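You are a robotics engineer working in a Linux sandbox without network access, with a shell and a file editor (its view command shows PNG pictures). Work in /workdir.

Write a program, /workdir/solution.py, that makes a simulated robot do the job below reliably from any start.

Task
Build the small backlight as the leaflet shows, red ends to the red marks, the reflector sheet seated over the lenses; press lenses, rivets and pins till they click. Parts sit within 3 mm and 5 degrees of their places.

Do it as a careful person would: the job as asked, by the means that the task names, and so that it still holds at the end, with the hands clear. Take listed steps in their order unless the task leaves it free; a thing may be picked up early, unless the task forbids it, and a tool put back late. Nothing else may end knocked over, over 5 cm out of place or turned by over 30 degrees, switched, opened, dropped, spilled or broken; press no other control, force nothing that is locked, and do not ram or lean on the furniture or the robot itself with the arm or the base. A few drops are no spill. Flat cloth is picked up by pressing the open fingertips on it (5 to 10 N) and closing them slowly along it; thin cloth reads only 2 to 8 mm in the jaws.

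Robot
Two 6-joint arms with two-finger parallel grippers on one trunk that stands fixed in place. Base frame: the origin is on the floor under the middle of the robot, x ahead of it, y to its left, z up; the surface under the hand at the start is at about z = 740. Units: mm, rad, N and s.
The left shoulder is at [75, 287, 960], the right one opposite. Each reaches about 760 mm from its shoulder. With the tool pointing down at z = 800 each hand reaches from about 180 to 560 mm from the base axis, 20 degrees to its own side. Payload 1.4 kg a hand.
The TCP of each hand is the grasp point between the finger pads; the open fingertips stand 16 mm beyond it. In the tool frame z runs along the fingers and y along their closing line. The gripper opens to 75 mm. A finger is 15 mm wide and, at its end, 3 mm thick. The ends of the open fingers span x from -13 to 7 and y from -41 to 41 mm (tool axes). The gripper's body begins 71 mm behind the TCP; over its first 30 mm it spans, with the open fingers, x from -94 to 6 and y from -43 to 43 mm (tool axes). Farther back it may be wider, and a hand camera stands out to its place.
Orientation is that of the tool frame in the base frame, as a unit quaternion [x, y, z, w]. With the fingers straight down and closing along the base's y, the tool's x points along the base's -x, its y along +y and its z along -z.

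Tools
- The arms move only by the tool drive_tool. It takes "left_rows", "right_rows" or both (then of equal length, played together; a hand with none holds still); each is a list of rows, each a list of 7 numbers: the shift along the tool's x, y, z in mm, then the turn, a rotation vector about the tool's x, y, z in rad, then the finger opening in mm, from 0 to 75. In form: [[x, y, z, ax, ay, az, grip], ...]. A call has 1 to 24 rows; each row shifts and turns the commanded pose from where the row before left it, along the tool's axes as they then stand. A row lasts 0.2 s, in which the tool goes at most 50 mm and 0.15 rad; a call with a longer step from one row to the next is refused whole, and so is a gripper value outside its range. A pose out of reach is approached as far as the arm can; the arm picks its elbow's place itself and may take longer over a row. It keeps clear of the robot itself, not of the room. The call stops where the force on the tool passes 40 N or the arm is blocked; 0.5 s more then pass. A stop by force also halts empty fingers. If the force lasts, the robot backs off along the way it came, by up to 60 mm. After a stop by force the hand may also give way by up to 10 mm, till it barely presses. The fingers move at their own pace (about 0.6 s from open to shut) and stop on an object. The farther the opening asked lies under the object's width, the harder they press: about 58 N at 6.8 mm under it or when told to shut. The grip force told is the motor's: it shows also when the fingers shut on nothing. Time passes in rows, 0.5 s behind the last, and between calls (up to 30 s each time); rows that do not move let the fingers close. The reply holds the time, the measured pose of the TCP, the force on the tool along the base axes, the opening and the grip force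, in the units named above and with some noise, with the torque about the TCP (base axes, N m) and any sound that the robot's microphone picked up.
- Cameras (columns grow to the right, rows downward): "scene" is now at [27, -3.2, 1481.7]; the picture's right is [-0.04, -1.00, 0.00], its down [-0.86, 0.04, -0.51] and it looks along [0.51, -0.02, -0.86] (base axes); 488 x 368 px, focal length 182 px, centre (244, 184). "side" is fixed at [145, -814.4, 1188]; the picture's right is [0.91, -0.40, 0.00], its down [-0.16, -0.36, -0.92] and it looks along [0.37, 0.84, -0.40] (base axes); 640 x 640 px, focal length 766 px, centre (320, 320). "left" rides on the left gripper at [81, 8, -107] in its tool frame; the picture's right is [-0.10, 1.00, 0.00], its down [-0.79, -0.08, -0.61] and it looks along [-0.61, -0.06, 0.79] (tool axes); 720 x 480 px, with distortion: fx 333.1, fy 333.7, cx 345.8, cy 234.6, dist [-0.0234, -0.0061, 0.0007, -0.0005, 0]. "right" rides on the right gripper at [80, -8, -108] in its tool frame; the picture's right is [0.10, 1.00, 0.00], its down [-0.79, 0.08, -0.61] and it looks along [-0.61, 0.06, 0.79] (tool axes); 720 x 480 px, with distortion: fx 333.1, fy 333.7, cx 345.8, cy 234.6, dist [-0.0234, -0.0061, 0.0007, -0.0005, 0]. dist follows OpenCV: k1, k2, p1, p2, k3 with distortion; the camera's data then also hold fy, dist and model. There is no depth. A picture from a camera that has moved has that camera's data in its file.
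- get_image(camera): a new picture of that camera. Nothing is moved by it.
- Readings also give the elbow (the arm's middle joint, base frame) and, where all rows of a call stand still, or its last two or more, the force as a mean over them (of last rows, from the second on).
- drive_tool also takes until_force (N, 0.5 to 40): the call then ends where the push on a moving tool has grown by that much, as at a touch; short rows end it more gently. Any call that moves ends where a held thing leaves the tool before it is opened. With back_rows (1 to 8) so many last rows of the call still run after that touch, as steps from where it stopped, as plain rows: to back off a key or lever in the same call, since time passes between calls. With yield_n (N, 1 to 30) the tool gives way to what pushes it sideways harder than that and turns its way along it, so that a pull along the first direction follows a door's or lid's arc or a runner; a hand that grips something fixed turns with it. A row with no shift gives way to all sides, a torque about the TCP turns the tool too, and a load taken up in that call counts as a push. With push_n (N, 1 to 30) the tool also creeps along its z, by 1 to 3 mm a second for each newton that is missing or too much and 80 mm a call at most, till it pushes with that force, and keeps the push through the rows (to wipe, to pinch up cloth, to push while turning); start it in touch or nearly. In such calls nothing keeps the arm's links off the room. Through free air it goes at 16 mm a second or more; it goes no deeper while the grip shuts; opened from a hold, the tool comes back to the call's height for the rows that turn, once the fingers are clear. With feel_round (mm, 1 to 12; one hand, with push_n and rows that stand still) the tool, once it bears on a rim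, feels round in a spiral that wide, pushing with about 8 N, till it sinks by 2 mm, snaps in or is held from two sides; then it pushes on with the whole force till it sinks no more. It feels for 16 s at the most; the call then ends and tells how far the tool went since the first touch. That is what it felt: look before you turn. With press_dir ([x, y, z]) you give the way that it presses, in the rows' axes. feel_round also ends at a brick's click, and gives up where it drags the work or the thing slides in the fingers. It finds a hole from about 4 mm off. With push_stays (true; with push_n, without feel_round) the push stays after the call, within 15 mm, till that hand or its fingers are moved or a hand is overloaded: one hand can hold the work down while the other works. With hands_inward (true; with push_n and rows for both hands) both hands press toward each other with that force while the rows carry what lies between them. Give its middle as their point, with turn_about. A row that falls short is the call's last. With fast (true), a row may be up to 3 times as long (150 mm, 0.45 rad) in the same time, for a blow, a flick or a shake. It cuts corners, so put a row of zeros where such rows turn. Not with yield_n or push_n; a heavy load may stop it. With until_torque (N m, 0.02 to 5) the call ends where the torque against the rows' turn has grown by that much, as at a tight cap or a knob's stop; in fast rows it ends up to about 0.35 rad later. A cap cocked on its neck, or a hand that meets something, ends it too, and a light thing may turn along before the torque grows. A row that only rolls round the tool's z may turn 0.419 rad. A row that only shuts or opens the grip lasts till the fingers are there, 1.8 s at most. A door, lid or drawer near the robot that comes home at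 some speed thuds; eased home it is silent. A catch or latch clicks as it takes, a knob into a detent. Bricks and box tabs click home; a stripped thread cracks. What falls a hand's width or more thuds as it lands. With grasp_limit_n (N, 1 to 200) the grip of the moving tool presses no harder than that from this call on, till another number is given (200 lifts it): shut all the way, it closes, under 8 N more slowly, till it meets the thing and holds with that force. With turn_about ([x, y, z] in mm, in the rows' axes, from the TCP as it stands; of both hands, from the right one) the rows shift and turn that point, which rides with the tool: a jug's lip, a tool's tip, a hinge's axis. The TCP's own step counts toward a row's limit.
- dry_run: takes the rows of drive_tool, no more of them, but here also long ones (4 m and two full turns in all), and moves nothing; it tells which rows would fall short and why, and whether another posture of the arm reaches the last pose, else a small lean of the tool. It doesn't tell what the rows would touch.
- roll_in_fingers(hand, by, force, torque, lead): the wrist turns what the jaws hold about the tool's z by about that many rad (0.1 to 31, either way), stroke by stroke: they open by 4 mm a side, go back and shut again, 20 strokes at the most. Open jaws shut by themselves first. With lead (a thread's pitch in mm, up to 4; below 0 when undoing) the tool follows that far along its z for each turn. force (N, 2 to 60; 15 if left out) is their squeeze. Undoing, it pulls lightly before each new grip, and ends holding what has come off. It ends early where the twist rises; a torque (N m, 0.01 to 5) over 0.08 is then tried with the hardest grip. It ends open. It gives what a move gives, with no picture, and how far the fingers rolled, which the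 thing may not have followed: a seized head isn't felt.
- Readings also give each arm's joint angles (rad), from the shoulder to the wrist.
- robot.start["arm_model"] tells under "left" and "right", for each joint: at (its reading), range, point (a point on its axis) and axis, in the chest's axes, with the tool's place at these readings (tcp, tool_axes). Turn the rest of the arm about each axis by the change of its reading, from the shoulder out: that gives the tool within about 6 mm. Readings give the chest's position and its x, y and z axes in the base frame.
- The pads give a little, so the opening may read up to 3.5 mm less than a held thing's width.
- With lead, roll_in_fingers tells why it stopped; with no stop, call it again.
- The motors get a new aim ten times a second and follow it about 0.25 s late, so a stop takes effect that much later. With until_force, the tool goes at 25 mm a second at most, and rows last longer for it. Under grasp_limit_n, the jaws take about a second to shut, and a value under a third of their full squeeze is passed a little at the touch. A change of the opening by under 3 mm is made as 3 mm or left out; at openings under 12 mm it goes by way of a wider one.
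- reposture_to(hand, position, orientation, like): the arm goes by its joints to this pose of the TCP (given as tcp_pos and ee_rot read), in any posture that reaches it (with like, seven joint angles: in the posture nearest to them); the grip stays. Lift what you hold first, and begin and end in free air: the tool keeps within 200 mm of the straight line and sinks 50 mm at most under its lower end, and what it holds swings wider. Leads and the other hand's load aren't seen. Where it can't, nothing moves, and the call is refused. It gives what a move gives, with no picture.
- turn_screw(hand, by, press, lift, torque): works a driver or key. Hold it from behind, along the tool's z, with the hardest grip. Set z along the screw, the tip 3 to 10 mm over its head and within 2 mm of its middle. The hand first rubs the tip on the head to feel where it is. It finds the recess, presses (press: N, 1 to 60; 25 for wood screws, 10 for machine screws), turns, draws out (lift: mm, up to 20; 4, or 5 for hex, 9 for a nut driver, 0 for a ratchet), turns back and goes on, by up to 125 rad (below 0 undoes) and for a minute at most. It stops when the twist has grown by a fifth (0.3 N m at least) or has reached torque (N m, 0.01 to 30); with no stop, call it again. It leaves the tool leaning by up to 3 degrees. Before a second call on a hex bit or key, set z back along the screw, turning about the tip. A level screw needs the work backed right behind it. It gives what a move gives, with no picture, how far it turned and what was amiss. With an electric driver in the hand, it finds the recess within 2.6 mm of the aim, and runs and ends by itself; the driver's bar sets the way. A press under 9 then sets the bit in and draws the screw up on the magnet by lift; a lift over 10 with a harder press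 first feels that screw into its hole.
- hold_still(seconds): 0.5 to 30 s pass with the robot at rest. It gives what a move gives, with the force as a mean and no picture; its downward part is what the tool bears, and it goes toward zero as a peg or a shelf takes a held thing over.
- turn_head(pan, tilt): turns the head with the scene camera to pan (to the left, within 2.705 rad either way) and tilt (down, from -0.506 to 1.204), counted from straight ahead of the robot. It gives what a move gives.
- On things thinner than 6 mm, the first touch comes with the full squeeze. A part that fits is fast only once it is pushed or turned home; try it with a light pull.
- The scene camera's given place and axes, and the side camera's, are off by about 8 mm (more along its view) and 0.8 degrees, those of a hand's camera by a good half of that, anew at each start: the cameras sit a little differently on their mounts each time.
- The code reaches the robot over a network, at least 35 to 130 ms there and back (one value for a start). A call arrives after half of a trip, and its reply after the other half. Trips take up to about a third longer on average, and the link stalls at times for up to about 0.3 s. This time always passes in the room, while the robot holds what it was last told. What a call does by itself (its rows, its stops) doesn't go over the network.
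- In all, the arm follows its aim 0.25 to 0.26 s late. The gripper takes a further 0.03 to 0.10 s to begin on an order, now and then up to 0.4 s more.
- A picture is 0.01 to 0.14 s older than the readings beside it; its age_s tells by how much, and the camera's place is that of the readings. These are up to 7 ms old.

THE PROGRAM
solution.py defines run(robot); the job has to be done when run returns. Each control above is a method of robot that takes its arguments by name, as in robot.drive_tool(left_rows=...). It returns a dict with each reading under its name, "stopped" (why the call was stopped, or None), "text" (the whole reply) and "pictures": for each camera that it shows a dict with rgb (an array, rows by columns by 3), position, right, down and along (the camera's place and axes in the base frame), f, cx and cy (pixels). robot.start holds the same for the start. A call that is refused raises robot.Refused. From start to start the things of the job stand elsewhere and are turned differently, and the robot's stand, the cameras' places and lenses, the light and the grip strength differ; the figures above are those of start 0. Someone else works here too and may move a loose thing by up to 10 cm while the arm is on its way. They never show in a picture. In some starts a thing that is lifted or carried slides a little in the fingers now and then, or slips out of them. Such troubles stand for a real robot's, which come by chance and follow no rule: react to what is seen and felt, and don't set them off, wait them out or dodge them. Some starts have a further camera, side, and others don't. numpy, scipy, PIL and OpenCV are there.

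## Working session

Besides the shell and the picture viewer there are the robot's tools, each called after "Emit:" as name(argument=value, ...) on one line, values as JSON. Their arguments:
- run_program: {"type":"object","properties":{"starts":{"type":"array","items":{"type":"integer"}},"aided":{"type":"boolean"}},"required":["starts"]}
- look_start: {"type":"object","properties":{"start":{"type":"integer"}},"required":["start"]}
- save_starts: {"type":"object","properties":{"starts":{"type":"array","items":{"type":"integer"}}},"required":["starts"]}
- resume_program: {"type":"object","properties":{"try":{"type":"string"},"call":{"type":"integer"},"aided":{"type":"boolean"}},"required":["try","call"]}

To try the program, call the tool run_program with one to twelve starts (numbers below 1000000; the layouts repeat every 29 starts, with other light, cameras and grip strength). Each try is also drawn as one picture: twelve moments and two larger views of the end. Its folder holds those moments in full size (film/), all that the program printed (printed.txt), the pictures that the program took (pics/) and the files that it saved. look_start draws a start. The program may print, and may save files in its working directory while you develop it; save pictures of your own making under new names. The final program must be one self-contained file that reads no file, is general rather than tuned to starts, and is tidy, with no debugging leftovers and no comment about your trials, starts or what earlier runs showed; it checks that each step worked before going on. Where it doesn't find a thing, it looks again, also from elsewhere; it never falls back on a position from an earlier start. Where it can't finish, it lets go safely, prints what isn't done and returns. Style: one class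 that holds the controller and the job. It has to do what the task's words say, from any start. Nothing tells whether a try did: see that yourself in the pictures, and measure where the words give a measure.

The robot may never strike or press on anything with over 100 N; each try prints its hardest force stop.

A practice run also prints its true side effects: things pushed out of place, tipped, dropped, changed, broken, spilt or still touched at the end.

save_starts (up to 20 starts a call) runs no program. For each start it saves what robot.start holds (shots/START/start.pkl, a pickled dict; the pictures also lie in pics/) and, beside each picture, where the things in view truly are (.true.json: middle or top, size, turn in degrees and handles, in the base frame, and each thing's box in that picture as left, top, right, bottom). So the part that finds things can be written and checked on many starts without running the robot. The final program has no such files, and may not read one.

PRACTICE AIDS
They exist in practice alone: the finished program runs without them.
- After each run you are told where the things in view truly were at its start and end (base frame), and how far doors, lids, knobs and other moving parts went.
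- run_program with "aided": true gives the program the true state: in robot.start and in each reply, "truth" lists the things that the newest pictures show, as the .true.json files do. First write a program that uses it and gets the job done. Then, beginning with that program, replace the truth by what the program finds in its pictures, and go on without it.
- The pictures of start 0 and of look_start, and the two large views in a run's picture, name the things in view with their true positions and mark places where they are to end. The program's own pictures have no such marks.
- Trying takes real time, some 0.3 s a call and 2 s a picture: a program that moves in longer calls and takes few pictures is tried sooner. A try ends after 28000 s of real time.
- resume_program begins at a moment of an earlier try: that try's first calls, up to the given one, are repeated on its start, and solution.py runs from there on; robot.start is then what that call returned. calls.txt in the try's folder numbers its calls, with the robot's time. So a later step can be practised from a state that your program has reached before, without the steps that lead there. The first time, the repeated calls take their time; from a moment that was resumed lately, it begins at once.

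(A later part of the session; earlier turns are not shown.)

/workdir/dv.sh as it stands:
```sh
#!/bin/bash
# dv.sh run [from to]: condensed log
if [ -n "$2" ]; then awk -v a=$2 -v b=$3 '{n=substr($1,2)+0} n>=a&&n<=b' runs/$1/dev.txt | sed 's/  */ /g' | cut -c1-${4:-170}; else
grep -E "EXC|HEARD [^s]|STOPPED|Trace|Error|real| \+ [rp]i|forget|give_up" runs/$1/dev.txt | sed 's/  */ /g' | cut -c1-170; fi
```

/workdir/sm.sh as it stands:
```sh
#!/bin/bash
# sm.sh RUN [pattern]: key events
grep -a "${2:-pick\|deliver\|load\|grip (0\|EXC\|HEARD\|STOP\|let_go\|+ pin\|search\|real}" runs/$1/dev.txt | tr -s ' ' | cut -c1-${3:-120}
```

Emit:
run_program(starts=[261,262,264,267,269,273,274,276,279,280,281,285], aided=true)

```text
start 261: the program ran to its end; ended at 1373 s after 643 calls; force stops 0; side effects: none; picture: runs/045_start261/film.png
truly, at the start (base frame, mm): small backlight pan middle [487.0, 126.0, 759.0], turned -87.0 degrees; short backlight strip middle [455.0, -123.0, 765.0], turned 0.0 degrees; short backlight strip middle [455.0, -173.0, 765.0], turned 0.0 degrees; small reflector sheet middle [473.0, 517.0, 753.0], turned 159.0 degrees; clip-on lens middle [310.0, -230.0, 765.0], turned -90.0 degrees; clip-on lens middle [352.0, -230.0, 765.0], turned -90.0 degrees; clip-on lens middle [394.0, -230.0, 765.0], turned -90.0 degrees; clip-on lens middle [436.0, -230.0, 765.0], turned -90.0 degrees; clip-on lens middle [310.0, -280.0, 765.0], turned -90.0 degrees; clip-on lens middle [352.0, -280.0, 765.0], turned -90.0 degrees; clip-on lens middle [394.0, -280.0, 765.0], turned -90.0 degrees; clip-on lens middle [436.0, -280.0, 765.0], turned -90.0 degrees; push rivet middle [641.0, 73.0, 749.0], turned -132.0 degrees; push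 rivet middle [682.0, -120.0, 749.0], turned 154.0 degrees; push rivet middle [341.0, -365.0, 749.0], turned 163.0 degrees; push rivet middle [756.0, -175.0, 749.0], turned -159.0 degrees
truly, at the end (base frame, mm): small backlight pan middle [487.0, 126.0, 759.0], turned -87.0 degrees; short backlight strip middle [521.0, 127.0, 751.0], turned -87.0 degrees; short backlight strip middle [454.0, 122.0, 751.0], turned -87.0 degrees; small reflector sheet middle [487.0, 125.0, 764.0], turned 94.0 degrees; clip-on lens middle [523.0, 92.0, 755.0], turned -57.0 degrees; clip-on lens middle [519.0, 162.0, 755.0], turned -37.0 degrees; clip-on lens middle [515.0, 230.0, 755.0], turned -17.0 degrees; clip-on lens middle [527.0, 24.0, 755.0], turned -67.0 degrees; clip-on lens middle [447.0, 225.0, 755.0], turned -27.0 degrees; clip-on lens middle [451.0, 157.0, 755.0], turned -117.0 degrees; clip-on lens middle [456.0, 88.0, 755.0], turned -68.0 degrees; clip-on lens middle [460.0, 20.0, 755.0], turned -47.0 degrees; push rivet middle [630.0, 20.0, 749.0], turned 93.0 degrees; push rivet middle [385.0, 130.0, 747.0], turned 148.0 degrees; push rivet middle [550.0, 59.0, 753.0], turned 144.0 degrees; push rivet middle [756.0, -175.0, 749.0], turned -159.0 degrees
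Setback: the rivet did not come into the jaws
dev stop

start 262: the program ran to its end; ended at 1121 s after 666 calls; force stops 0; side effects: none; picture: runs/045_start262/film.png
truly, at the start (base frame, mm): small backlight pan middle [468.0, 233.0, 759.0], turned -89.0 degrees; short backlight strip middle [447.0, 4.0, 765.0], turned 0.0 degrees; short backlight strip middle [447.0, -46.0, 765.0], turned 0.0 degrees; small reflector sheet middle [466.0, 597.0, 753.0], turned -170.0 degrees; clip-on lens middle [302.0, -103.0, 765.0], turned -90.0 degrees; clip-on lens middle [344.0, -103.0, 765.0], turned -90.0 degrees; clip-on lens middle [386.0, -103.0, 765.0], turned -90.0 degrees; clip-on lens middle [428.0, -103.0, 765.0], turned -90.0 degrees; clip-on lens middle [302.0, -153.0, 765.0], turned -90.0 degrees; clip-on lens middle [344.0, -153.0, 765.0], turned -90.0 degrees; clip-on lens middle [386.0, -153.0, 765.0], turned -90.0 degrees; clip-on lens middle [428.0, -153.0, 765.0], turned -90.0 degrees; push rivet middle [650.0, 83.0, 749.0], turned -95.0 degrees; push rivet middle [616.0, -313.0, 749.0], turned 56.0 degrees; push rivet middle [607.0, 245.0, 749.0], turned -161.0 degrees; push rivet middle [640.0, 146.0, 749.0], turned 34.0 degrees
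truly, at the end (base frame, mm): small backlight pan middle [466.0, 232.0, 759.0], turned -88.0 degrees; short backlight strip middle [500.0, 232.0, 751.0], turned -88.0 degrees; short backlight strip middle [432.0, 230.0, 751.0], turned -88.0 degrees; small reflector sheet middle [465.0, 232.0, 764.0], turned 92.0 degrees; clip-on lens middle [503.0, 129.0, 755.0], turned -48.0 degrees; clip-on lens middle [501.0, 197.0, 755.0], turned -48.0 degrees; clip-on lens middle [497.0, 335.0, 755.0], turned -38.0 degrees; clip-on lens middle [433.0, 195.0, 755.0], turned -59.0 degrees; clip-on lens middle [499.0, 267.0, 755.0], turned -39.0 degrees; clip-on lens middle [435.0, 127.0, 755.0], turned -58.0 degrees; clip-on lens middle [431.0, 265.0, 755.0], turned -28.0 degrees; clip-on lens middle [429.0, 333.0, 755.0], turned -37.0 degrees; push rivet middle [523.0, 303.0, 753.0], turned -82.0 degrees; push rivet middle [409.0, 159.0, 753.0], turned 123.0 degrees; push rivet middle [405.0, 299.0, 753.0], turned -119.0 degrees; push rivet middle [527.0, 163.0, 753.0], turned 34.0 degrees
The backlight is built.

start 264: the program ran to its end; ended at 1123 s after 655 calls; force stops 0; side effects: none; picture: runs/045_start264/film.png
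truly, at the start (base frame, mm): small backlight pan middle [522.0, 128.0, 759.0], turned -91.0 degrees; short backlight strip middle [505.0, -123.0, 765.0], turned 0.0 degrees; short backlight strip middle [505.0, -173.0, 765.0], turned 0.0 degrees; small reflector sheet middle [504.0, 531.0, 753.0], turned 128.0 degrees; clip-on lens middle [360.0, -230.0, 765.0], turned -90.0 degrees; clip-on lens middle [402.0, -230.0, 765.0], turned -90.0 degrees; clip-on lens middle [444.0, -230.0, 765.0], turned -90.0 degrees; clip-on lens middle [486.0, -230.0, 765.0], turned -90.0 degrees; clip-on lens middle [360.0, -280.0, 765.0], turned -90.0 degrees; clip-on lens middle [402.0, -280.0, 765.0], turned -90.0 degrees; clip-on lens middle [444.0, -280.0, 765.0], turned -90.0 degrees; clip-on lens middle [486.0, -280.0, 765.0], turned -90.0 degrees; push rivet middle [630.0, -363.0, 749.0], turned -46.0 degrees; push rivet middle [354.0, -14.0, 749.0], turned -8.0 degrees; push rivet middle [705.0, -311.0, 749.0], turned -113.0 degrees; push rivet middle [724.0, 181.0, 749.0], turned 165.0 degrees
truly, at the end (base frame, mm): small backlight pan middle [521.0, 128.0, 759.0], turned -91.0 degrees; short backlight strip middle [555.0, 126.0, 751.0], turned -91.0 degrees; short backlight strip middle [487.0, 128.0, 751.0], turned -91.0 degrees; small reflector sheet middle [520.0, 127.0, 764.0], turned 89.0 degrees; clip-on lens middle [555.0, 91.0, 755.0], turned -40.0 degrees; clip-on lens middle [556.0, 161.0, 755.0], turned -41.0 degrees; clip-on lens middle [487.0, 93.0, 755.0], turned -61.0 degrees; clip-on lens middle [553.0, 23.0, 755.0], turned -63.0 degrees; clip-on lens middle [557.0, 229.0, 755.0], turned -101.0 degrees; clip-on lens middle [489.0, 231.0, 755.0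], turned -112.0 degrees; clip-on lens middle [488.0, 163.0, 755.0], turned -90.0 degrees; clip-on lens middle [485.0, 25.0, 755.0], turned -50.0 degrees; push rivet middle [461.0, 58.0, 753.0], turned 8.0 degrees; push rivet middle [578.0, 56.0, 753.0], turned 22.0 degrees; push rivet middle [463.0, 198.0, 753.0], turned -29.0 degrees; push rivet middle [581.0, 196.0, 753.0], turned 126.0 degrees
The backlight is built.

start 267: the program ran to its end; ended at 1212 s after 710 calls; force stops 0; side effects: none; picture: runs/045_start267/film.png
truly, at the start (base frame, mm): small backlight pan middle [481.0, 178.0, 759.0], turned -94.0 degrees; short backlight strip middle [455.0, -123.0, 765.0], turned 0.0 degrees; short backlight strip middle [455.0, -173.0, 765.0], turned 0.0 degrees; small reflector sheet middle [517.0, 552.0, 753.0], turned 24.0 degrees; clip-on lens middle [310.0, -230.0, 765.0], turned -90.0 degrees; clip-on lens middle [352.0, -230.0, 765.0], turned -90.0 degrees; clip-on lens middle [394.0, -230.0, 765.0], turned -90.0 degrees; clip-on lens middle [436.0, -230.0, 765.0], turned -90.0 degrees; clip-on lens middle [310.0, -280.0, 765.0], turned -90.0 degrees; clip-on lens middle [352.0, -280.0, 765.0], turned -90.0 degrees; clip-on lens middle [394.0, -280.0, 765.0], turned -90.0 degrees; clip-on lens middle [436.0, -280.0, 765.0], turned -90.0 degrees; push rivet middle [425.0, -62.0, 749.0], turned 3.0 degrees; push rivet middle [481.0, -279.0, 752.0], turned -92.0 degrees; push rivet middle [701.0, -360.0, 749.0], turned -60.0 degrees; push rivet middle [631.0, -73.0, 749.0], turned -76.0 degrees
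truly, at the end (base frame, mm): small backlight pan middle [480.0, 178.0, 759.0], turned -93.0 degrees; short backlight strip middle [514.0, 174.0, 751.0], turned -94.0 degrees; short backlight strip middle [446.0, 178.0, 751.0], turned -93.0 degrees; small reflector sheet middle [479.0, 177.0, 764.0], turned -93.0 degrees; clip-on lens middle [507.0, 72.0, 755.0], turned -42.0 degrees; clip-on lens middle [512.0, 139.0, 755.0], turned -42.0 degrees; clip-on lens middle [516.0, 209.0, 755.0], turned -43.0 degrees; clip-on lens middle [440.0, 75.0, 755.0], turned -65.0 degrees; clip-on lens middle [520.0, 277.0, 755.0], turned -23.0 degrees; clip-on lens middle [448.0, 213.0, 755.0], turned -43.0 degrees; clip-on lens middle [452.0, 281.0, 755.0], turned -54.0 degrees; clip-on lens middle [444.0, 143.0, 755.0], turned -64.0 degrees; push rivet middle [535.0, 103.0, 753.0], turned 26.0 degrees; push rivet middle [543.0, 243.0, 753.0], turned 15.0 degrees; push rivet middle [417.0, 110.0, 753.0], turned 37.0 degrees; push rivet middle [425.0, 249.0, 753.0], turned -60.0 degrees
The backlight is built.

start 269: the program ran to its end; ended at 1037 s after 641 calls; force stops 0; side effects: none; picture: runs/045_start269/film.png
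truly, at the start (base frame, mm): small backlight pan middle [442.0, 243.0, 759.0], turned -87.0 degrees; short backlight strip middle [455.0, -23.0, 765.0], turned 0.0 degrees; short backlight strip middle [455.0, -73.0, 765.0], turned 0.0 degrees; small reflector sheet middle [470.0, 602.0, 753.0], turned -4.0 degrees; clip-on lens middle [310.0, -130.0, 765.0], turned -90.0 degrees; clip-on lens middle [352.0, -130.0, 765.0], turned -90.0 degrees; clip-on lens middle [394.0, -130.0, 765.0], turned -90.0 degrees; clip-on lens middle [436.0, -130.0, 765.0], turned -90.0 degrees; clip-on lens middle [310.0, -180.0, 765.0], turned -90.0 degrees; clip-on lens middle [352.0, -180.0, 765.0], turned -90.0 degrees; clip-on lens middle [394.0, -180.0, 765.0], turned -90.0 degrees; clip-on lens middle [436.0, -180.0, 765.0], turned -90.0 degrees; push rivet middle [496.0, -290.0, 749.0], turned 36.0 degrees; push rivet middle [575.0, -235.0, 749.0], turned 108.0 degrees; push rivet middle [583.0, 121.0, 749.0], turned 87.0 degrees; push rivet middle [646.0, 176.0, 749.0], turned 122.0 degrees
truly, at the end (base frame, mm): small backlight pan middle [439.0, 243.0, 759.0], turned -86.0 degrees; short backlight strip middle [474.0, 243.0, 751.0], turned -86.0 degrees; short backlight strip middle [405.0, 240.0, 751.0], turned -87.0 degrees; small reflector sheet middle [438.0, 241.0, 764.0], turned -86.0 degrees; clip-on lens middle [480.0, 140.0, 755.0], turned -46.0 degrees; clip-on lens middle [476.0, 208.0, 755.0], turned -36.0 degrees; clip-on lens middle [467.0, 346.0, 755.0], turned -46.0 degrees; clip-on lens middle [411.0, 137.0, 755.0], turned -66.0 degrees; clip-on lens middle [472.0, 278.0, 755.0], turned -26.0 degrees; clip-on lens middle [407.0, 205.0, 755.0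], turned -36.0 degrees; clip-on lens middle [403.0, 274.0, 755.0], turned -38.0 degrees; clip-on lens middle [399.0, 342.0, 755.0], turned -26.0 degrees; push rivet middle [385.0, 168.0, 753.0], turned 100.0 degrees; push rivet middle [376.0, 307.0, 753.0], turned -174.0 degrees; push rivet middle [494.0, 315.0, 753.0], turned 140.0 degrees; push rivet middle [503.0, 175.0, 753.0], turned 119.0 degrees
The backlight is built.

start 273: the program ran to its end; ended at 996 s after 637 calls; force stops 0; side effects: none; picture: runs/045_start273/film.png
truly, at the start (base frame, mm): small backlight pan middle [492.0, 213.0, 759.0], turned -92.0 degrees; short backlight strip middle [455.0, -23.0, 765.0], turned 0.0 degrees; short backlight strip middle [455.0, -73.0, 765.0], turned 0.0 degrees; small reflector sheet middle [402.0, 609.0, 753.0], turned -85.0 degrees; clip-on lens middle [310.0, -130.0, 765.0], turned -90.0 degrees; clip-on lens middle [352.0, -130.0, 765.0], turned -90.0 degrees; clip-on lens middle [394.0, -130.0, 765.0], turned -90.0 degrees; clip-on lens middle [436.0, -130.0, 765.0], turned -90.0 degrees; clip-on lens middle [310.0, -180.0, 765.0], turned -90.0 degrees; clip-on lens middle [352.0, -180.0, 765.0], turned -90.0 degrees; clip-on lens middle [394.0, -180.0, 765.0], turned -90.0 degrees; clip-on lens middle [436.0, -180.0, 765.0], turned -90.0 degrees; push rivet middle [327.0, 112.0, 749.0], turned 20.0 degrees; push rivet middle [325.0, -260.0, 749.0], turned -3.0 degrees; push rivet middle [670.0, 54.0, 749.0], turned 63.0 degrees; push rivet middle [454.0, -242.0, 749.0], turned -167.0 degrees
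truly, at the end (base frame, mm): small backlight pan middle [492.0, 213.0, 759.0], turned -92.0 degrees; short backlight strip middle [526.0, 211.0, 751.0], turned -92.0 degrees; short backlight strip middle [458.0, 213.0, 751.0], turned -92.0 degrees; small reflector sheet middle [491.0, 212.0, 764.0], turned -92.0 degrees; clip-on lens middle [523.0, 108.0, 755.0], turned -51.0 degrees; clip-on lens middle [525.0, 176.0, 755.0], turned -52.0 degrees; clip-on lens middle [529.0, 314.0, 755.0], turned -43.0 degrees; clip-on lens middle [457.0, 178.0, 755.0], turned -42.0 degrees; clip-on lens middle [527.0, 246.0, 755.0], turned -31.0 degrees; clip-on lens middle [455.0, 110.0, 755.0], turned -52.0 degrees; clip-on lens middle [459.0, 248.0, 755.0], turned -42.0 degrees; clip-on lens middle [461.0, 316.0, 755.0], turned -33.0 degrees; push rivet middle [549.0, 140.0, 753.0], turned 35.0 degrees; push rivet middle [553.0, 280.0, 753.0], turned 95.0 degrees; push rivet middle [435.0, 283.0, 753.0], turned 161.0 degrees; push rivet middle [431.0, 143.0, 753.0], turned -139.0 degrees
The backlight is built.

start 274: the program ran to its end; ended at 1075 s after 646 calls; force stops 0; side effects: none; picture: runs/045_start274/film.png
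truly, at the start (base frame, mm): small backlight pan middle [442.0, 201.0, 759.0], turned 90.0 degrees; short backlight strip middle [505.0, -123.0, 765.0], turned 0.0 degrees; short backlight strip middle [505.0, -173.0, 765.0], turned 0.0 degrees; small reflector sheet middle [495.0, 532.0, 753.0], turned -1.0 degrees; clip-on lens middle [360.0, -230.0, 765.0], turned -90.0 degrees; clip-on lens middle [402.0, -230.0, 765.0], turned -90.0 degrees; clip-on lens middle [444.0, -230.0, 765.0], turned -90.0 degrees; clip-on lens middle [486.0, -230.0, 765.0], turned -90.0 degrees; clip-on lens middle [360.0, -280.0, 765.0], turned -90.0 degrees; clip-on lens middle [402.0, -280.0, 765.0], turned -90.0 degrees; clip-on lens middle [444.0, -280.0, 765.0], turned -90.0 degrees; clip-on lens middle [486.0, -280.0, 765.0], turned -90.0 degrees; push rivet middle [437.0, -30.0, 749.0], turned -35.0 degrees; push rivet middle [604.0, 81.0, 749.0], turned 172.0 degrees; push rivet middle [646.0, -63.0, 749.0], turned -88.0 degrees; push rivet middle [394.0, -33.0, 749.0], turned -103.0 degrees
truly, at the end (base frame, mm): small backlight pan middle [439.0, 201.0, 759.0], turned 91.0 degrees; short backlight strip middle [473.0, 203.0, 751.0], turned 91.0 degrees; short backlight strip middle [405.0, 202.0, 751.0], turned 91.0 degrees; small reflector sheet middle [438.0, 202.0, 764.0], turned -89.0 degrees; clip-on lens middle [473.0, 168.0, 755.0], turned -31.0 degrees; clip-on lens middle [473.0, 238.0, 755.0], turned -29.0 degrees; clip-on lens middle [406.0, 167.0, 755.0], turned -60.0 degrees; clip-on lens middle [474.0, 100.0, 755.0], turned -39.0 degrees; clip-on lens middle [472.0, 306.0, 755.0], turned 0.0 degrees; clip-on lens middle [404.0, 305.0, 755.0], turned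 -89.0 degrees; clip-on lens middle [405.0, 237.0, 755.0], turned -70.0 degrees; clip-on lens middle [406.0, 99.0, 755.0], turned -48.0 degrees; push rivet middle [497.0, 273.0, 753.0], turned 12.0 degrees; push rivet middle [381.0, 132.0, 753.0], turned 125.0 degrees; push rivet middle [379.0, 272.0, 753.0], turned -46.0 degrees; push rivet middle [499.0, 133.0, 753.0], turned -85.0 degrees
Setback: out of the right arm's reach
The backlight is built.

start 276: the program ran to its end; ended at 1299 s after 749 calls; force stops 0; side effects: none; picture: runs/045_start276/film.png
truly, at the start (base frame, mm): small backlight pan middle [484.0, 128.0, 759.0], turned -90.0 degrees; short backlight strip middle [453.0, -112.0, 765.0], turned -4.0 degrees; short backlight strip middle [449.0, -162.0, 765.0], turned -4.0 degrees; small reflector sheet middle [466.0, 533.0, 753.0], turned 32.0 degrees; clip-on lens middle [301.0, -209.0, 765.0], turned -94.0 degrees; clip-on lens middle [343.0, -211.0, 765.0], turned -94.0 degrees; clip-on lens middle [385.0, -214.0, 765.0], turned -94.0 degrees; clip-on lens middle [427.0, -217.0, 765.0], turned -94.0 degrees; clip-on lens middle [297.0, -258.0, 765.0], turned -94.0 degrees; clip-on lens middle [339.0, -261.0, 765.0], turned -94.0 degrees; clip-on lens middle [381.0, -264.0, 765.0], turned -94.0 degrees; clip-on lens middle [423.0, -267.0, 765.0], turned -94.0 degrees; push rivet middle [551.0, -382.0, 749.0], turned 91.0 degrees; push rivet middle [714.0, -242.0, 749.0], turned -145.0 degrees; push rivet middle [481.0, -397.0, 749.0], turned -136.0 degrees; push rivet middle [762.0, -329.0, 749.0], turned 77.0 degrees
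truly, at the end (base frame, mm): small backlight pan middle [482.0, 128.0, 759.0], turned -90.0 degrees; short backlight strip middle [516.0, 127.0, 751.0], turned -90.0 degrees; short backlight strip middle [447.0, 126.0, 751.0], turned -90.0 degrees; small reflector sheet middle [481.0, 128.0, 764.0], turned -90.0 degrees; clip-on lens middle [517.0, 24.0, 755.0], turned -59.0 degrees; clip-on lens middle [516.0, 92.0, 755.0], turned -60.0 degrees; clip-on lens middle [515.0, 230.0, 755.0], turned -47.0 degrees; clip-on lens middle [448.0, 23.0, 755.0], turned -72.0 degrees; clip-on lens middle [516.0, 162.0, 755.0], turned -39.0 degrees; clip-on lens middle [447.0, 229.0, 755.0], turned -40.0 degrees; clip-on lens middle [447.0, 161.0, 755.0], turned -10.0 degrees; clip-on lens middle [448.0, 91.0, 755.0], turned -49.0 degrees; push rivet middle [541.0, 57.0, 753.0], turned 133.0 degrees; push rivet middle [423.0, 56.0, 753.0], turned -64.0 degrees; push rivet middle [540.0, 197.0, 753.0], turned -40.0 degrees; push rivet middle [422.0, 196.0, 753.0], turned 174.0 degrees
Setback: the pin is not where it was
The backlight is built.

start 279: the program ran to its end; ended at 1240 s after 805 calls; force stops 0; side effects: none; picture: runs/045_start279/film.png
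truly, at the start (base frame, mm): small backlight pan middle [480.0, 147.0, 759.0], turned -88.0 degrees; short backlight strip middle [455.0, -123.0, 765.0], turned 0.0 degrees; short backlight strip middle [455.0, -173.0, 765.0], turned 0.0 degrees; small reflector sheet middle [465.0, 480.0, 753.0], turned 2.0 degrees; clip-on lens middle [310.0, -230.0, 765.0], turned -90.0 degrees; clip-on lens middle [352.0, -230.0, 765.0], turned -90.0 degrees; clip-on lens middle [394.0, -230.0, 765.0], turned -90.0 degrees; clip-on lens middle [436.0, -230.0, 765.0], turned -90.0 degrees; clip-on lens middle [310.0, -280.0, 765.0], turned -90.0 degrees; clip-on lens middle [352.0, -280.0, 765.0], turned -90.0 degrees; clip-on lens middle [394.0, -280.0, 765.0], turned -90.0 degrees; clip-on lens middle [436.0, -280.0, 765.0], turned -90.0 degrees; push rivet middle [401.0, -384.0, 749.0], turned 16.0 degrees; push rivet middle [466.0, -334.0, 749.0], turned -109.0 degrees; push rivet middle [731.0, -179.0, 749.0], turned 65.0 degrees; push rivet middle [337.0, -72.0, 749.0], turned -178.0 degrees
truly, at the end (base frame, mm): small backlight pan middle [479.0, 146.0, 759.0], turned -89.0 degrees; short backlight strip middle [513.0, 145.0, 751.0], turned -89.0 degrees; short backlight strip middle [445.0, 144.0, 751.0], turned -89.0 degrees; small reflector sheet middle [478.0, 146.0, 764.0], turned -89.0 degrees; clip-on lens middle [514.0, 110.0, 755.0], turned -48.0 degrees; clip-on lens middle [513.0, 180.0, 755.0], turned -38.0 degrees; clip-on lens middle [511.0, 248.0, 755.0], turned -27.0 degrees; clip-on lens middle [516.0, 42.0, 755.0], turned -60.0 degrees; clip-on lens middle [444.0, 179.0, 755.0], turned -36.0 degrees; clip-on lens middle [443.0, 247.0, 755.0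], turned -20.0 degrees; clip-on lens middle [446.0, 109.0, 755.0], turned -41.0 degrees; clip-on lens middle [448.0, 41.0, 755.0], turned -48.0 degrees; push rivet middle [422.0, 74.0, 753.0], turned 79.0 degrees; push rivet middle [537.0, 216.0, 753.0], turned -22.0 degrees; push rivet middle [419.0, 213.0, 753.0], turned 131.0 degrees; push rivet middle [540.0, 76.0, 753.0], turned -149.0 degrees
Setback: the sheet is not in its seat
dev stop

start 280: the program ran to its end; ended at 1059 s after 638 calls; force stops 0; side effects: none; picture: runs/045_start280/film.png
truly, at the start (base frame, mm): small backlight pan middle [385.0, 279.0, 759.0], turned 99.0 degrees; short backlight strip middle [410.0, 37.0, 765.0], turned 0.0 degrees; short backlight strip middle [410.0, -13.0, 765.0], turned 0.0 degrees; small reflector sheet middle [390.0, 624.0, 753.0], turned -1.0 degrees; clip-on lens middle [265.0, -70.0, 765.0], turned -90.0 degrees; clip-on lens middle [307.0, -70.0, 765.0], turned -90.0 degrees; clip-on lens middle [349.0, -70.0, 765.0], turned -90.0 degrees; clip-on lens middle [391.0, -70.0, 765.0], turned -90.0 degrees; clip-on lens middle [265.0, -120.0, 765.0], turned -90.0 degrees; clip-on lens middle [307.0, -120.0, 765.0], turned -90.0 degrees; clip-on lens middle [349.0, -120.0, 765.0], turned -90.0 degrees; clip-on lens middle [391.0, -120.0, 765.0], turned -90.0 degrees; push rivet middle [729.0, -167.0, 749.0], turned 125.0 degrees; push rivet middle [553.0, 274.0, 749.0], turned 155.0 degrees; push rivet middle [549.0, 209.0, 749.0], turned 53.0 degrees; push rivet middle [594.0, -184.0, 749.0], turned -11.0 degrees
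truly, at the end (base frame, mm): small backlight pan middle [380.0, 279.0, 759.0], turned 100.0 degrees; short backlight strip middle [413.0, 286.0, 751.0], turned 100.0 degrees; short backlight strip middle [346.0, 274.0, 751.0], turned 100.0 degrees; small reflector sheet middle [378.0, 281.0, 764.0], turned -80.0 degrees; clip-on lens middle [431.0, 185.0, 755.0], turned -50.0 degrees; clip-on lens middle [419.0, 252.0, 755.0], turned -40.0 degrees; clip-on lens middle [395.0, 387.0, 755.0], turned -30.0 degrees; clip-on lens middle [352.0, 240.0, 755.0], turned -50.0 degrees; clip-on lens middle [407.0, 320.0, 755.0], turned -30.0 degrees; clip-on lens middle [363.0, 173.0, 755.0], turned -50.0 degrees; clip-on lens middle [340.0, 309.0, 755.0], turned -30.0 degrees; clip-on lens middle [328.0, 376.0, 755.0], turned -20.0 degrees; push rivet middle [310.0, 339.0, 753.0], turned -72.0 degrees; push rivet middle [450.0, 221.0, 753.0], turned 149.0 degrees; push rivet middle [426.0, 359.0, 753.0], turned 74.0 degrees; push rivet middle [333.0, 201.0, 753.0], turned 61.0 degrees
The backlight is built.

start 281: the program ran to its end; ended at 1097 s after 654 calls; force stops 0; side effects: none; picture: runs/045_start281/film.png
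truly, at the start (base frame, mm): small backlight pan middle [451.0, 105.0, 759.0], turned -88.0 degrees; short backlight strip middle [455.0, -173.0, 765.0], turned 0.0 degrees; short backlight strip middle [455.0, -223.0, 765.0], turned 0.0 degrees; small reflector sheet middle [536.0, 466.0, 753.0], turned -165.0 degrees; clip-on lens middle [310.0, -280.0, 765.0], turned -90.0 degrees; clip-on lens middle [352.0, -280.0, 765.0], turned -90.0 degrees; clip-on lens middle [394.0, -280.0, 765.0], turned -90.0 degrees; clip-on lens middle [436.0, -280.0, 765.0], turned -90.0 degrees; clip-on lens middle [310.0, -330.0, 765.0], turned -90.0 degrees; clip-on lens middle [352.0, -330.0, 765.0], turned -90.0 degrees; clip-on lens middle [394.0, -330.0, 765.0], turned -90.0 degrees; clip-on lens middle [436.0, -330.0, 765.0], turned -90.0 degrees; push rivet middle [359.0, -398.0, 749.0], turned 45.0 degrees; push rivet middle [671.0, -406.0, 749.0], turned -70.0 degrees; push rivet middle [280.0, -41.0, 749.0], turned 163.0 degrees; push rivet middle [542.0, -447.0, 749.0], turned 101.0 degrees
truly, at the end (base frame, mm): small backlight pan middle [448.0, 103.0, 759.0], turned -88.0 degrees; short backlight strip middle [482.0, 103.0, 751.0], turned -88.0 degrees; short backlight strip middle [414.0, 100.0, 751.0], turned -88.0 degrees; small reflector sheet middle [447.0, 103.0, 764.0], turned 92.0 degrees; clip-on lens middle [478.0, 206.0, 755.0], turned -28.0 degrees; clip-on lens middle [412.0, 135.0, 755.0], turned -98.0 degrees; clip-on lens middle [481.0, 138.0, 755.0], turned -88.0 degrees; clip-on lens middle [483.0, 68.0, 755.0], turned -62.0 degrees; clip-on lens middle [410.0, 203.0, 755.0], turned -127.0 degrees; clip-on lens middle [415.0, 65.0, 755.0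], turned -39.0 degrees; clip-on lens middle [418.0, -3.0, 755.0], turned -48.0 degrees; clip-on lens middle [486.0, 0.0, 755.0], turned -48.0 degrees; push rivet middle [392.0, 29.0, 753.0], turned 108.0 degrees; push rivet middle [386.0, 169.0, 753.0], turned 23.0 degrees; push rivet middle [510.0, 34.0, 753.0], turned -174.0 degrees; push rivet middle [504.0, 174.0, 753.0], turned 153.0 degrees
The backlight is built.

start 285: the program ran to its end; ended at 1142 s after 706 calls; force stops 0; side effects: none; picture: runs/045_start285/film.png
truly, at the start (base frame, mm): small backlight pan middle [417.0, 236.0, 759.0], turned -87.0 degrees; short backlight strip middle [405.0, -23.0, 765.0], turned 0.0 degrees; short backlight strip middle [405.0, -73.0, 765.0], turned 0.0 degrees; small reflector sheet middle [445.0, 640.0, 753.0], turned -17.0 degrees; clip-on lens middle [260.0, -130.0, 765.0], turned -90.0 degrees; clip-on lens middle [302.0, -130.0, 765.0], turned -90.0 degrees; clip-on lens middle [344.0, -130.0, 765.0], turned -90.0 degrees; clip-on lens middle [386.0, -130.0, 765.0], turned -90.0 degrees; clip-on lens middle [260.0, -180.0, 765.0], turned -90.0 degrees; clip-on lens middle [302.0, -180.0, 765.0], turned -90.0 degrees; clip-on lens middle [344.0, -180.0, 765.0], turned -90.0 degrees; clip-on lens middle [386.0, -180.0, 765.0], turned -90.0 degrees; push rivet middle [274.0, 71.0, 749.0], turned 36.0 degrees; push rivet middle [570.0, -253.0, 749.0], turned -104.0 degrees; push rivet middle [325.0, -232.0, 749.0], turned -98.0 degrees; push rivet middle [573.0, 41.0, 749.0], turned -38.0 degrees
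truly, at the end (base frame, mm): small backlight pan middle [415.0, 236.0, 759.0], turned -86.0 degrees; short backlight strip middle [449.0, 236.0, 751.0], turned -86.0 degrees; short backlight strip middle [380.0, 232.0, 751.0], turned -86.0 degrees; small reflector sheet middle [413.0, 234.0, 764.0], turned -86.0 degrees; clip-on lens middle [456.0, 133.0, 755.0], turned -46.0 degrees; clip-on lens middle [451.0, 201.0, 755.0], turned -46.0 degrees; clip-on lens middle [446.0, 271.0, 755.0], turned -25.0 degrees; clip-on lens middle [387.0, 129.0, 755.0], turned -66.0 degrees; clip-on lens middle [442.0, 339.0, 755.0], turned -14.0 degrees; clip-on lens middle [383.0, 197.0, 755.0], turned -46.0 degrees; clip-on lens middle [378.0, 267.0, 755.0], turned -27.0 degrees; clip-on lens middle [374.0, 334.0, 755.0], turned -26.0 degrees; push rivet middle [478.0, 168.0, 753.0], turned 61.0 degrees; push rivet middle [351.0, 300.0, 753.0], turned -145.0 degrees; push rivet middle [360.0, 160.0, 753.0], turned -74.0 degrees; push rivet middle [469.0, 308.0, 753.0], turned -26.0 degrees
The backlight is built.
```

```bash
cd /workdir; for r in runs/045_*; do echo $r snaps $(grep -ac "HEARD snap" $r/dev.txt); ./sm.sh $(basename $r) "EXC\|HEARD [^s]\|STOP\|real\|Error" 130; done
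```

```text
runs/045_start261 snaps 9
[522 958s] EXC RuntimeError('the rivet did not come into the jaws')
[643 1372s] real 2701 cpu 353
runs/045_start262 snaps 16
[666 1121s] real 2331 cpu 212
runs/045_start264 snaps 16
[655 1123s] real 2281 cpu 173
runs/045_start267 snaps 16
[710 1212s] real 2532 cpu 253
runs/045_start269 snaps 16
[641 1037s] real 2219 cpu 197
runs/045_start273 snaps 16
[637 996s] real 2153 cpu 169
runs/045_start274 snaps 16
[480 795s] EXC RuntimeError("out of the right arm's reach")
[646 1075s] real 2321 cpu 170
runs/045_start276 snaps 16
[572 971s] EXC RuntimeError('the pin is not where it was')
[749 1299s] real 2656 cpu 225
runs/045_start279 snaps 17
[438 709s] EXC RuntimeError('the sheet is not in its seat')
[620 980s] HEARD pop
[805 1240s] real 2703 cpu 179
runs/045_start280 snaps 16
[638 1059s] real 2187 cpu 179
runs/045_start281 snaps 16
[654 1097s] real 2260 cpu 149
runs/045_start285 snaps 16
[706 1142s] real 2517 cpu 221
```

```bash
cd /workdir && ./dv.sh 045_start261 470 643 150 | grep -av " mv \|look \(left\|right\) [a-z]\|look \(left\|right\) $" | head -70
```

```text
[470 875s] load w 12.2 [-0.07 0.04 -0.12 -0.05 -1.97 0.04] rivet#24:52/0.49/d0.2
[470 875s] press_home right 
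[476 883s] HEARD snap
[478 885s] let_go right [70. 59. 3.5] pan#9[487. 123.4 740. ]y-87t0
[479 886s] grip (23,) 23.5 [553.2 60.3 754.6]
[480 887s] fit_one rivet
[480 887s] pick right rivet#23[ 682. -121.4 740. ]y-1t0 cost12.8 lean40 -> [347. 139. 740.]
[482 893s] look right ('rivet', True) rivet#22:74/0.44/d2.4 rivet#23:69/0.49/d0.1
[484 896s] look right ('rivet', True) rivet#22:74/0.57/d1.8 rivet#23:59/0.51/d0.2
[487 900s] grip (0, 50) 12.2 [ 684.9 -120.1 754.3]
[489 902s] load w 12.2 [-1.69 -0.04 -1.08 0.03 -2.02 -0.04] rivet#23:42/0.49/d2.1
[489 902s] deliver right rivet#23[ 682.2 -121. 777.7]y-0t2 cost10.5 lean38 -> [347. 139. 740.]
[491 911s] load w 12.2 [-1.65 -0.16 -1.35 0.29 -4.48 -0.27] rivet#23:41/0.32/d0.5
[494 915s] let_go right [347. 139. 740.] None
[495 916s] grip (23,) 23.2 [348.4 141.1 751.5]
[496 918s] pick left rivet#23[347. 139. 740.]y40t0 cost0.5 lean20 -> (-70.0, 59.0, 3.5)
[500 929s] look left ('rivet', False) pan#9:6/0.31/d0.5 sheet#10:10/0.72/d0.1 pin#25:53/0.34/d0.1
[500 929s] inspect rivet#23[347. 139. 740.]y40t0 ['left']
[502 932s] look left ('rivet', False) pan#9:9/0.18/d1.0 sheet#10:10/0.16/d0.1 pin#28:67/0.39/d0.6
[504 935s] look left ('rivet', False) pan#9:6/0.19/d0.6 sheet#10:4/0.09/d0.1
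[506 938s] look left ('rivet', True) pan#9:5/0.08/d1.1 sheet#10:9/0.43/d0.2 rivet#23:42/1.04/d16.9
[510 943s] look left ('rivet', False) pan#9:3/0.20/d1.1 sheet#10:8/0.30/d0.1 pin#25:56/0.35/d0.4
[521 958s] grip (0, 50) 0.6 [359.2 150.5 752. ]
[522 958s] grip (26,) 24.9 [353.2 140.9 752.6]
[522 958s] EXC RuntimeError('the rivet did not come into the jaws')
[522 958s] withdraw
[523 960s] forget rivet#23[353.2 152.6 739.3]y40t0
[523 960s] take_stock
[525 964s] inspect pan#9[485.1 122.1 740. ]y-86t0
[527 970s] look left ('pan', True) sheet#10:16/0.12/d0.9 pan#9:10/0.43/d0.2
[527 970s] fit_one rivet
[527 970s] search ['rivet']
[529 975s] examine [353.2 152.6 752. ]
[533 983s] examine [485. 122.2 757. ]
[537 998s] examine [478.8 217. 757. ]
[541 1025s] examine [491.2 27.4 757. ]
[545 1053s] examine [385. -49. 752.]
[550 1085s] examine [ 359.4 -208. 746. ]
[554 1100s] examine [ 454.4 -207.9 746. ]
[558 1112s] examine [ 549.4 -207.7 746. ]
[643 1372s] real 2701 cpu 353
```

```bash
cd /workdir && ./dv.sh 045_start261 491 521 150 | grep -a " mv "; python3 sh.py 045_start261 491 500 506 531 533 535 && python3 -c "
import cv2; a=cv2.imread('tmp/m.png'); cv2.imwrite('tmp/m.png',cv2.resize(a,None,fx=.9,fy=.9,interpolation=cv2.INTER_AREA))"
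```

```text
[492 913s] mv [348.2 141.4 757.2] miss [0.2 0. 2.2] F [-1.84 -2.71 0.72] w 12.2
[493 914s] mv [348.2 141.4 752.7] miss [ 0. -0.2 0.4] F [-1.83 -2.68 1.08] w 12.2
[494 915s] mv [348.2 141.4 750.7] miss [ 0.6 -0.5 0.9] F [-2.4 -2.5 2.8] w 12.2
[496 918s] mv [348.6 141. 786.5] miss [ 0.4 1.2 -1.9] F [ 0.09 0.27 -1.38] w 23.2
[509 943s] mv [354.9 151.6 755. ] miss [-2.4 1.7 1. ] F [-2.64 0.3 8.77] w 25.8
[511 945s] mv [354.9 151.6 752.5] miss [-2.8 0.7 1.8] F [-5.35 0.36 15.17] w 25.8
[512 946s] mv [354.9 151.6 752.5] miss [-3.3 0.6 0.8] F [-8.62 1.76 18.28] w 25.8
[513 948s] mv [354.9 151.6 752.5] miss [-3. 0.6 0.1] F [-7.87 0.64 19.41] w 25.8
[514 949s] mv [354.9 151.6 752.5] miss [-3.2 0.6 -0. ] F [-8.91 1.54 18.03] w 25.8
[515 950s] mv [354.9 151.6 752.5] miss [-3.1 0.6 -0.2] F [-8.71 1.01 19.07] w 25.8
[516 951s] mv [354.9 151.6 752.5] miss [-3.1 0.6 0.1] F [-6.75 -0.32 17.02] w 25.8
[517 952s] mv [354.9 151.6 752.5] miss [-3. 0.6 -0. ] F [-8.05 1.63 15.03] w 25.8
[518 954s] mv [354.9 151.6 752.5] miss [-2.9 0.7 0.2] F [-7.78 0.7 13.87] w 25.8
[519 955s] mv [354.9 151.6 752.5] miss [-3. 0.5 -0.1] F [-7. 0.87 17.75] w 25.8
[520 956s] mv [354.9 151.6 752.5] miss [-2.9 0.5 0.2] F [-6.15 0.92 14.36] w 25.8
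```

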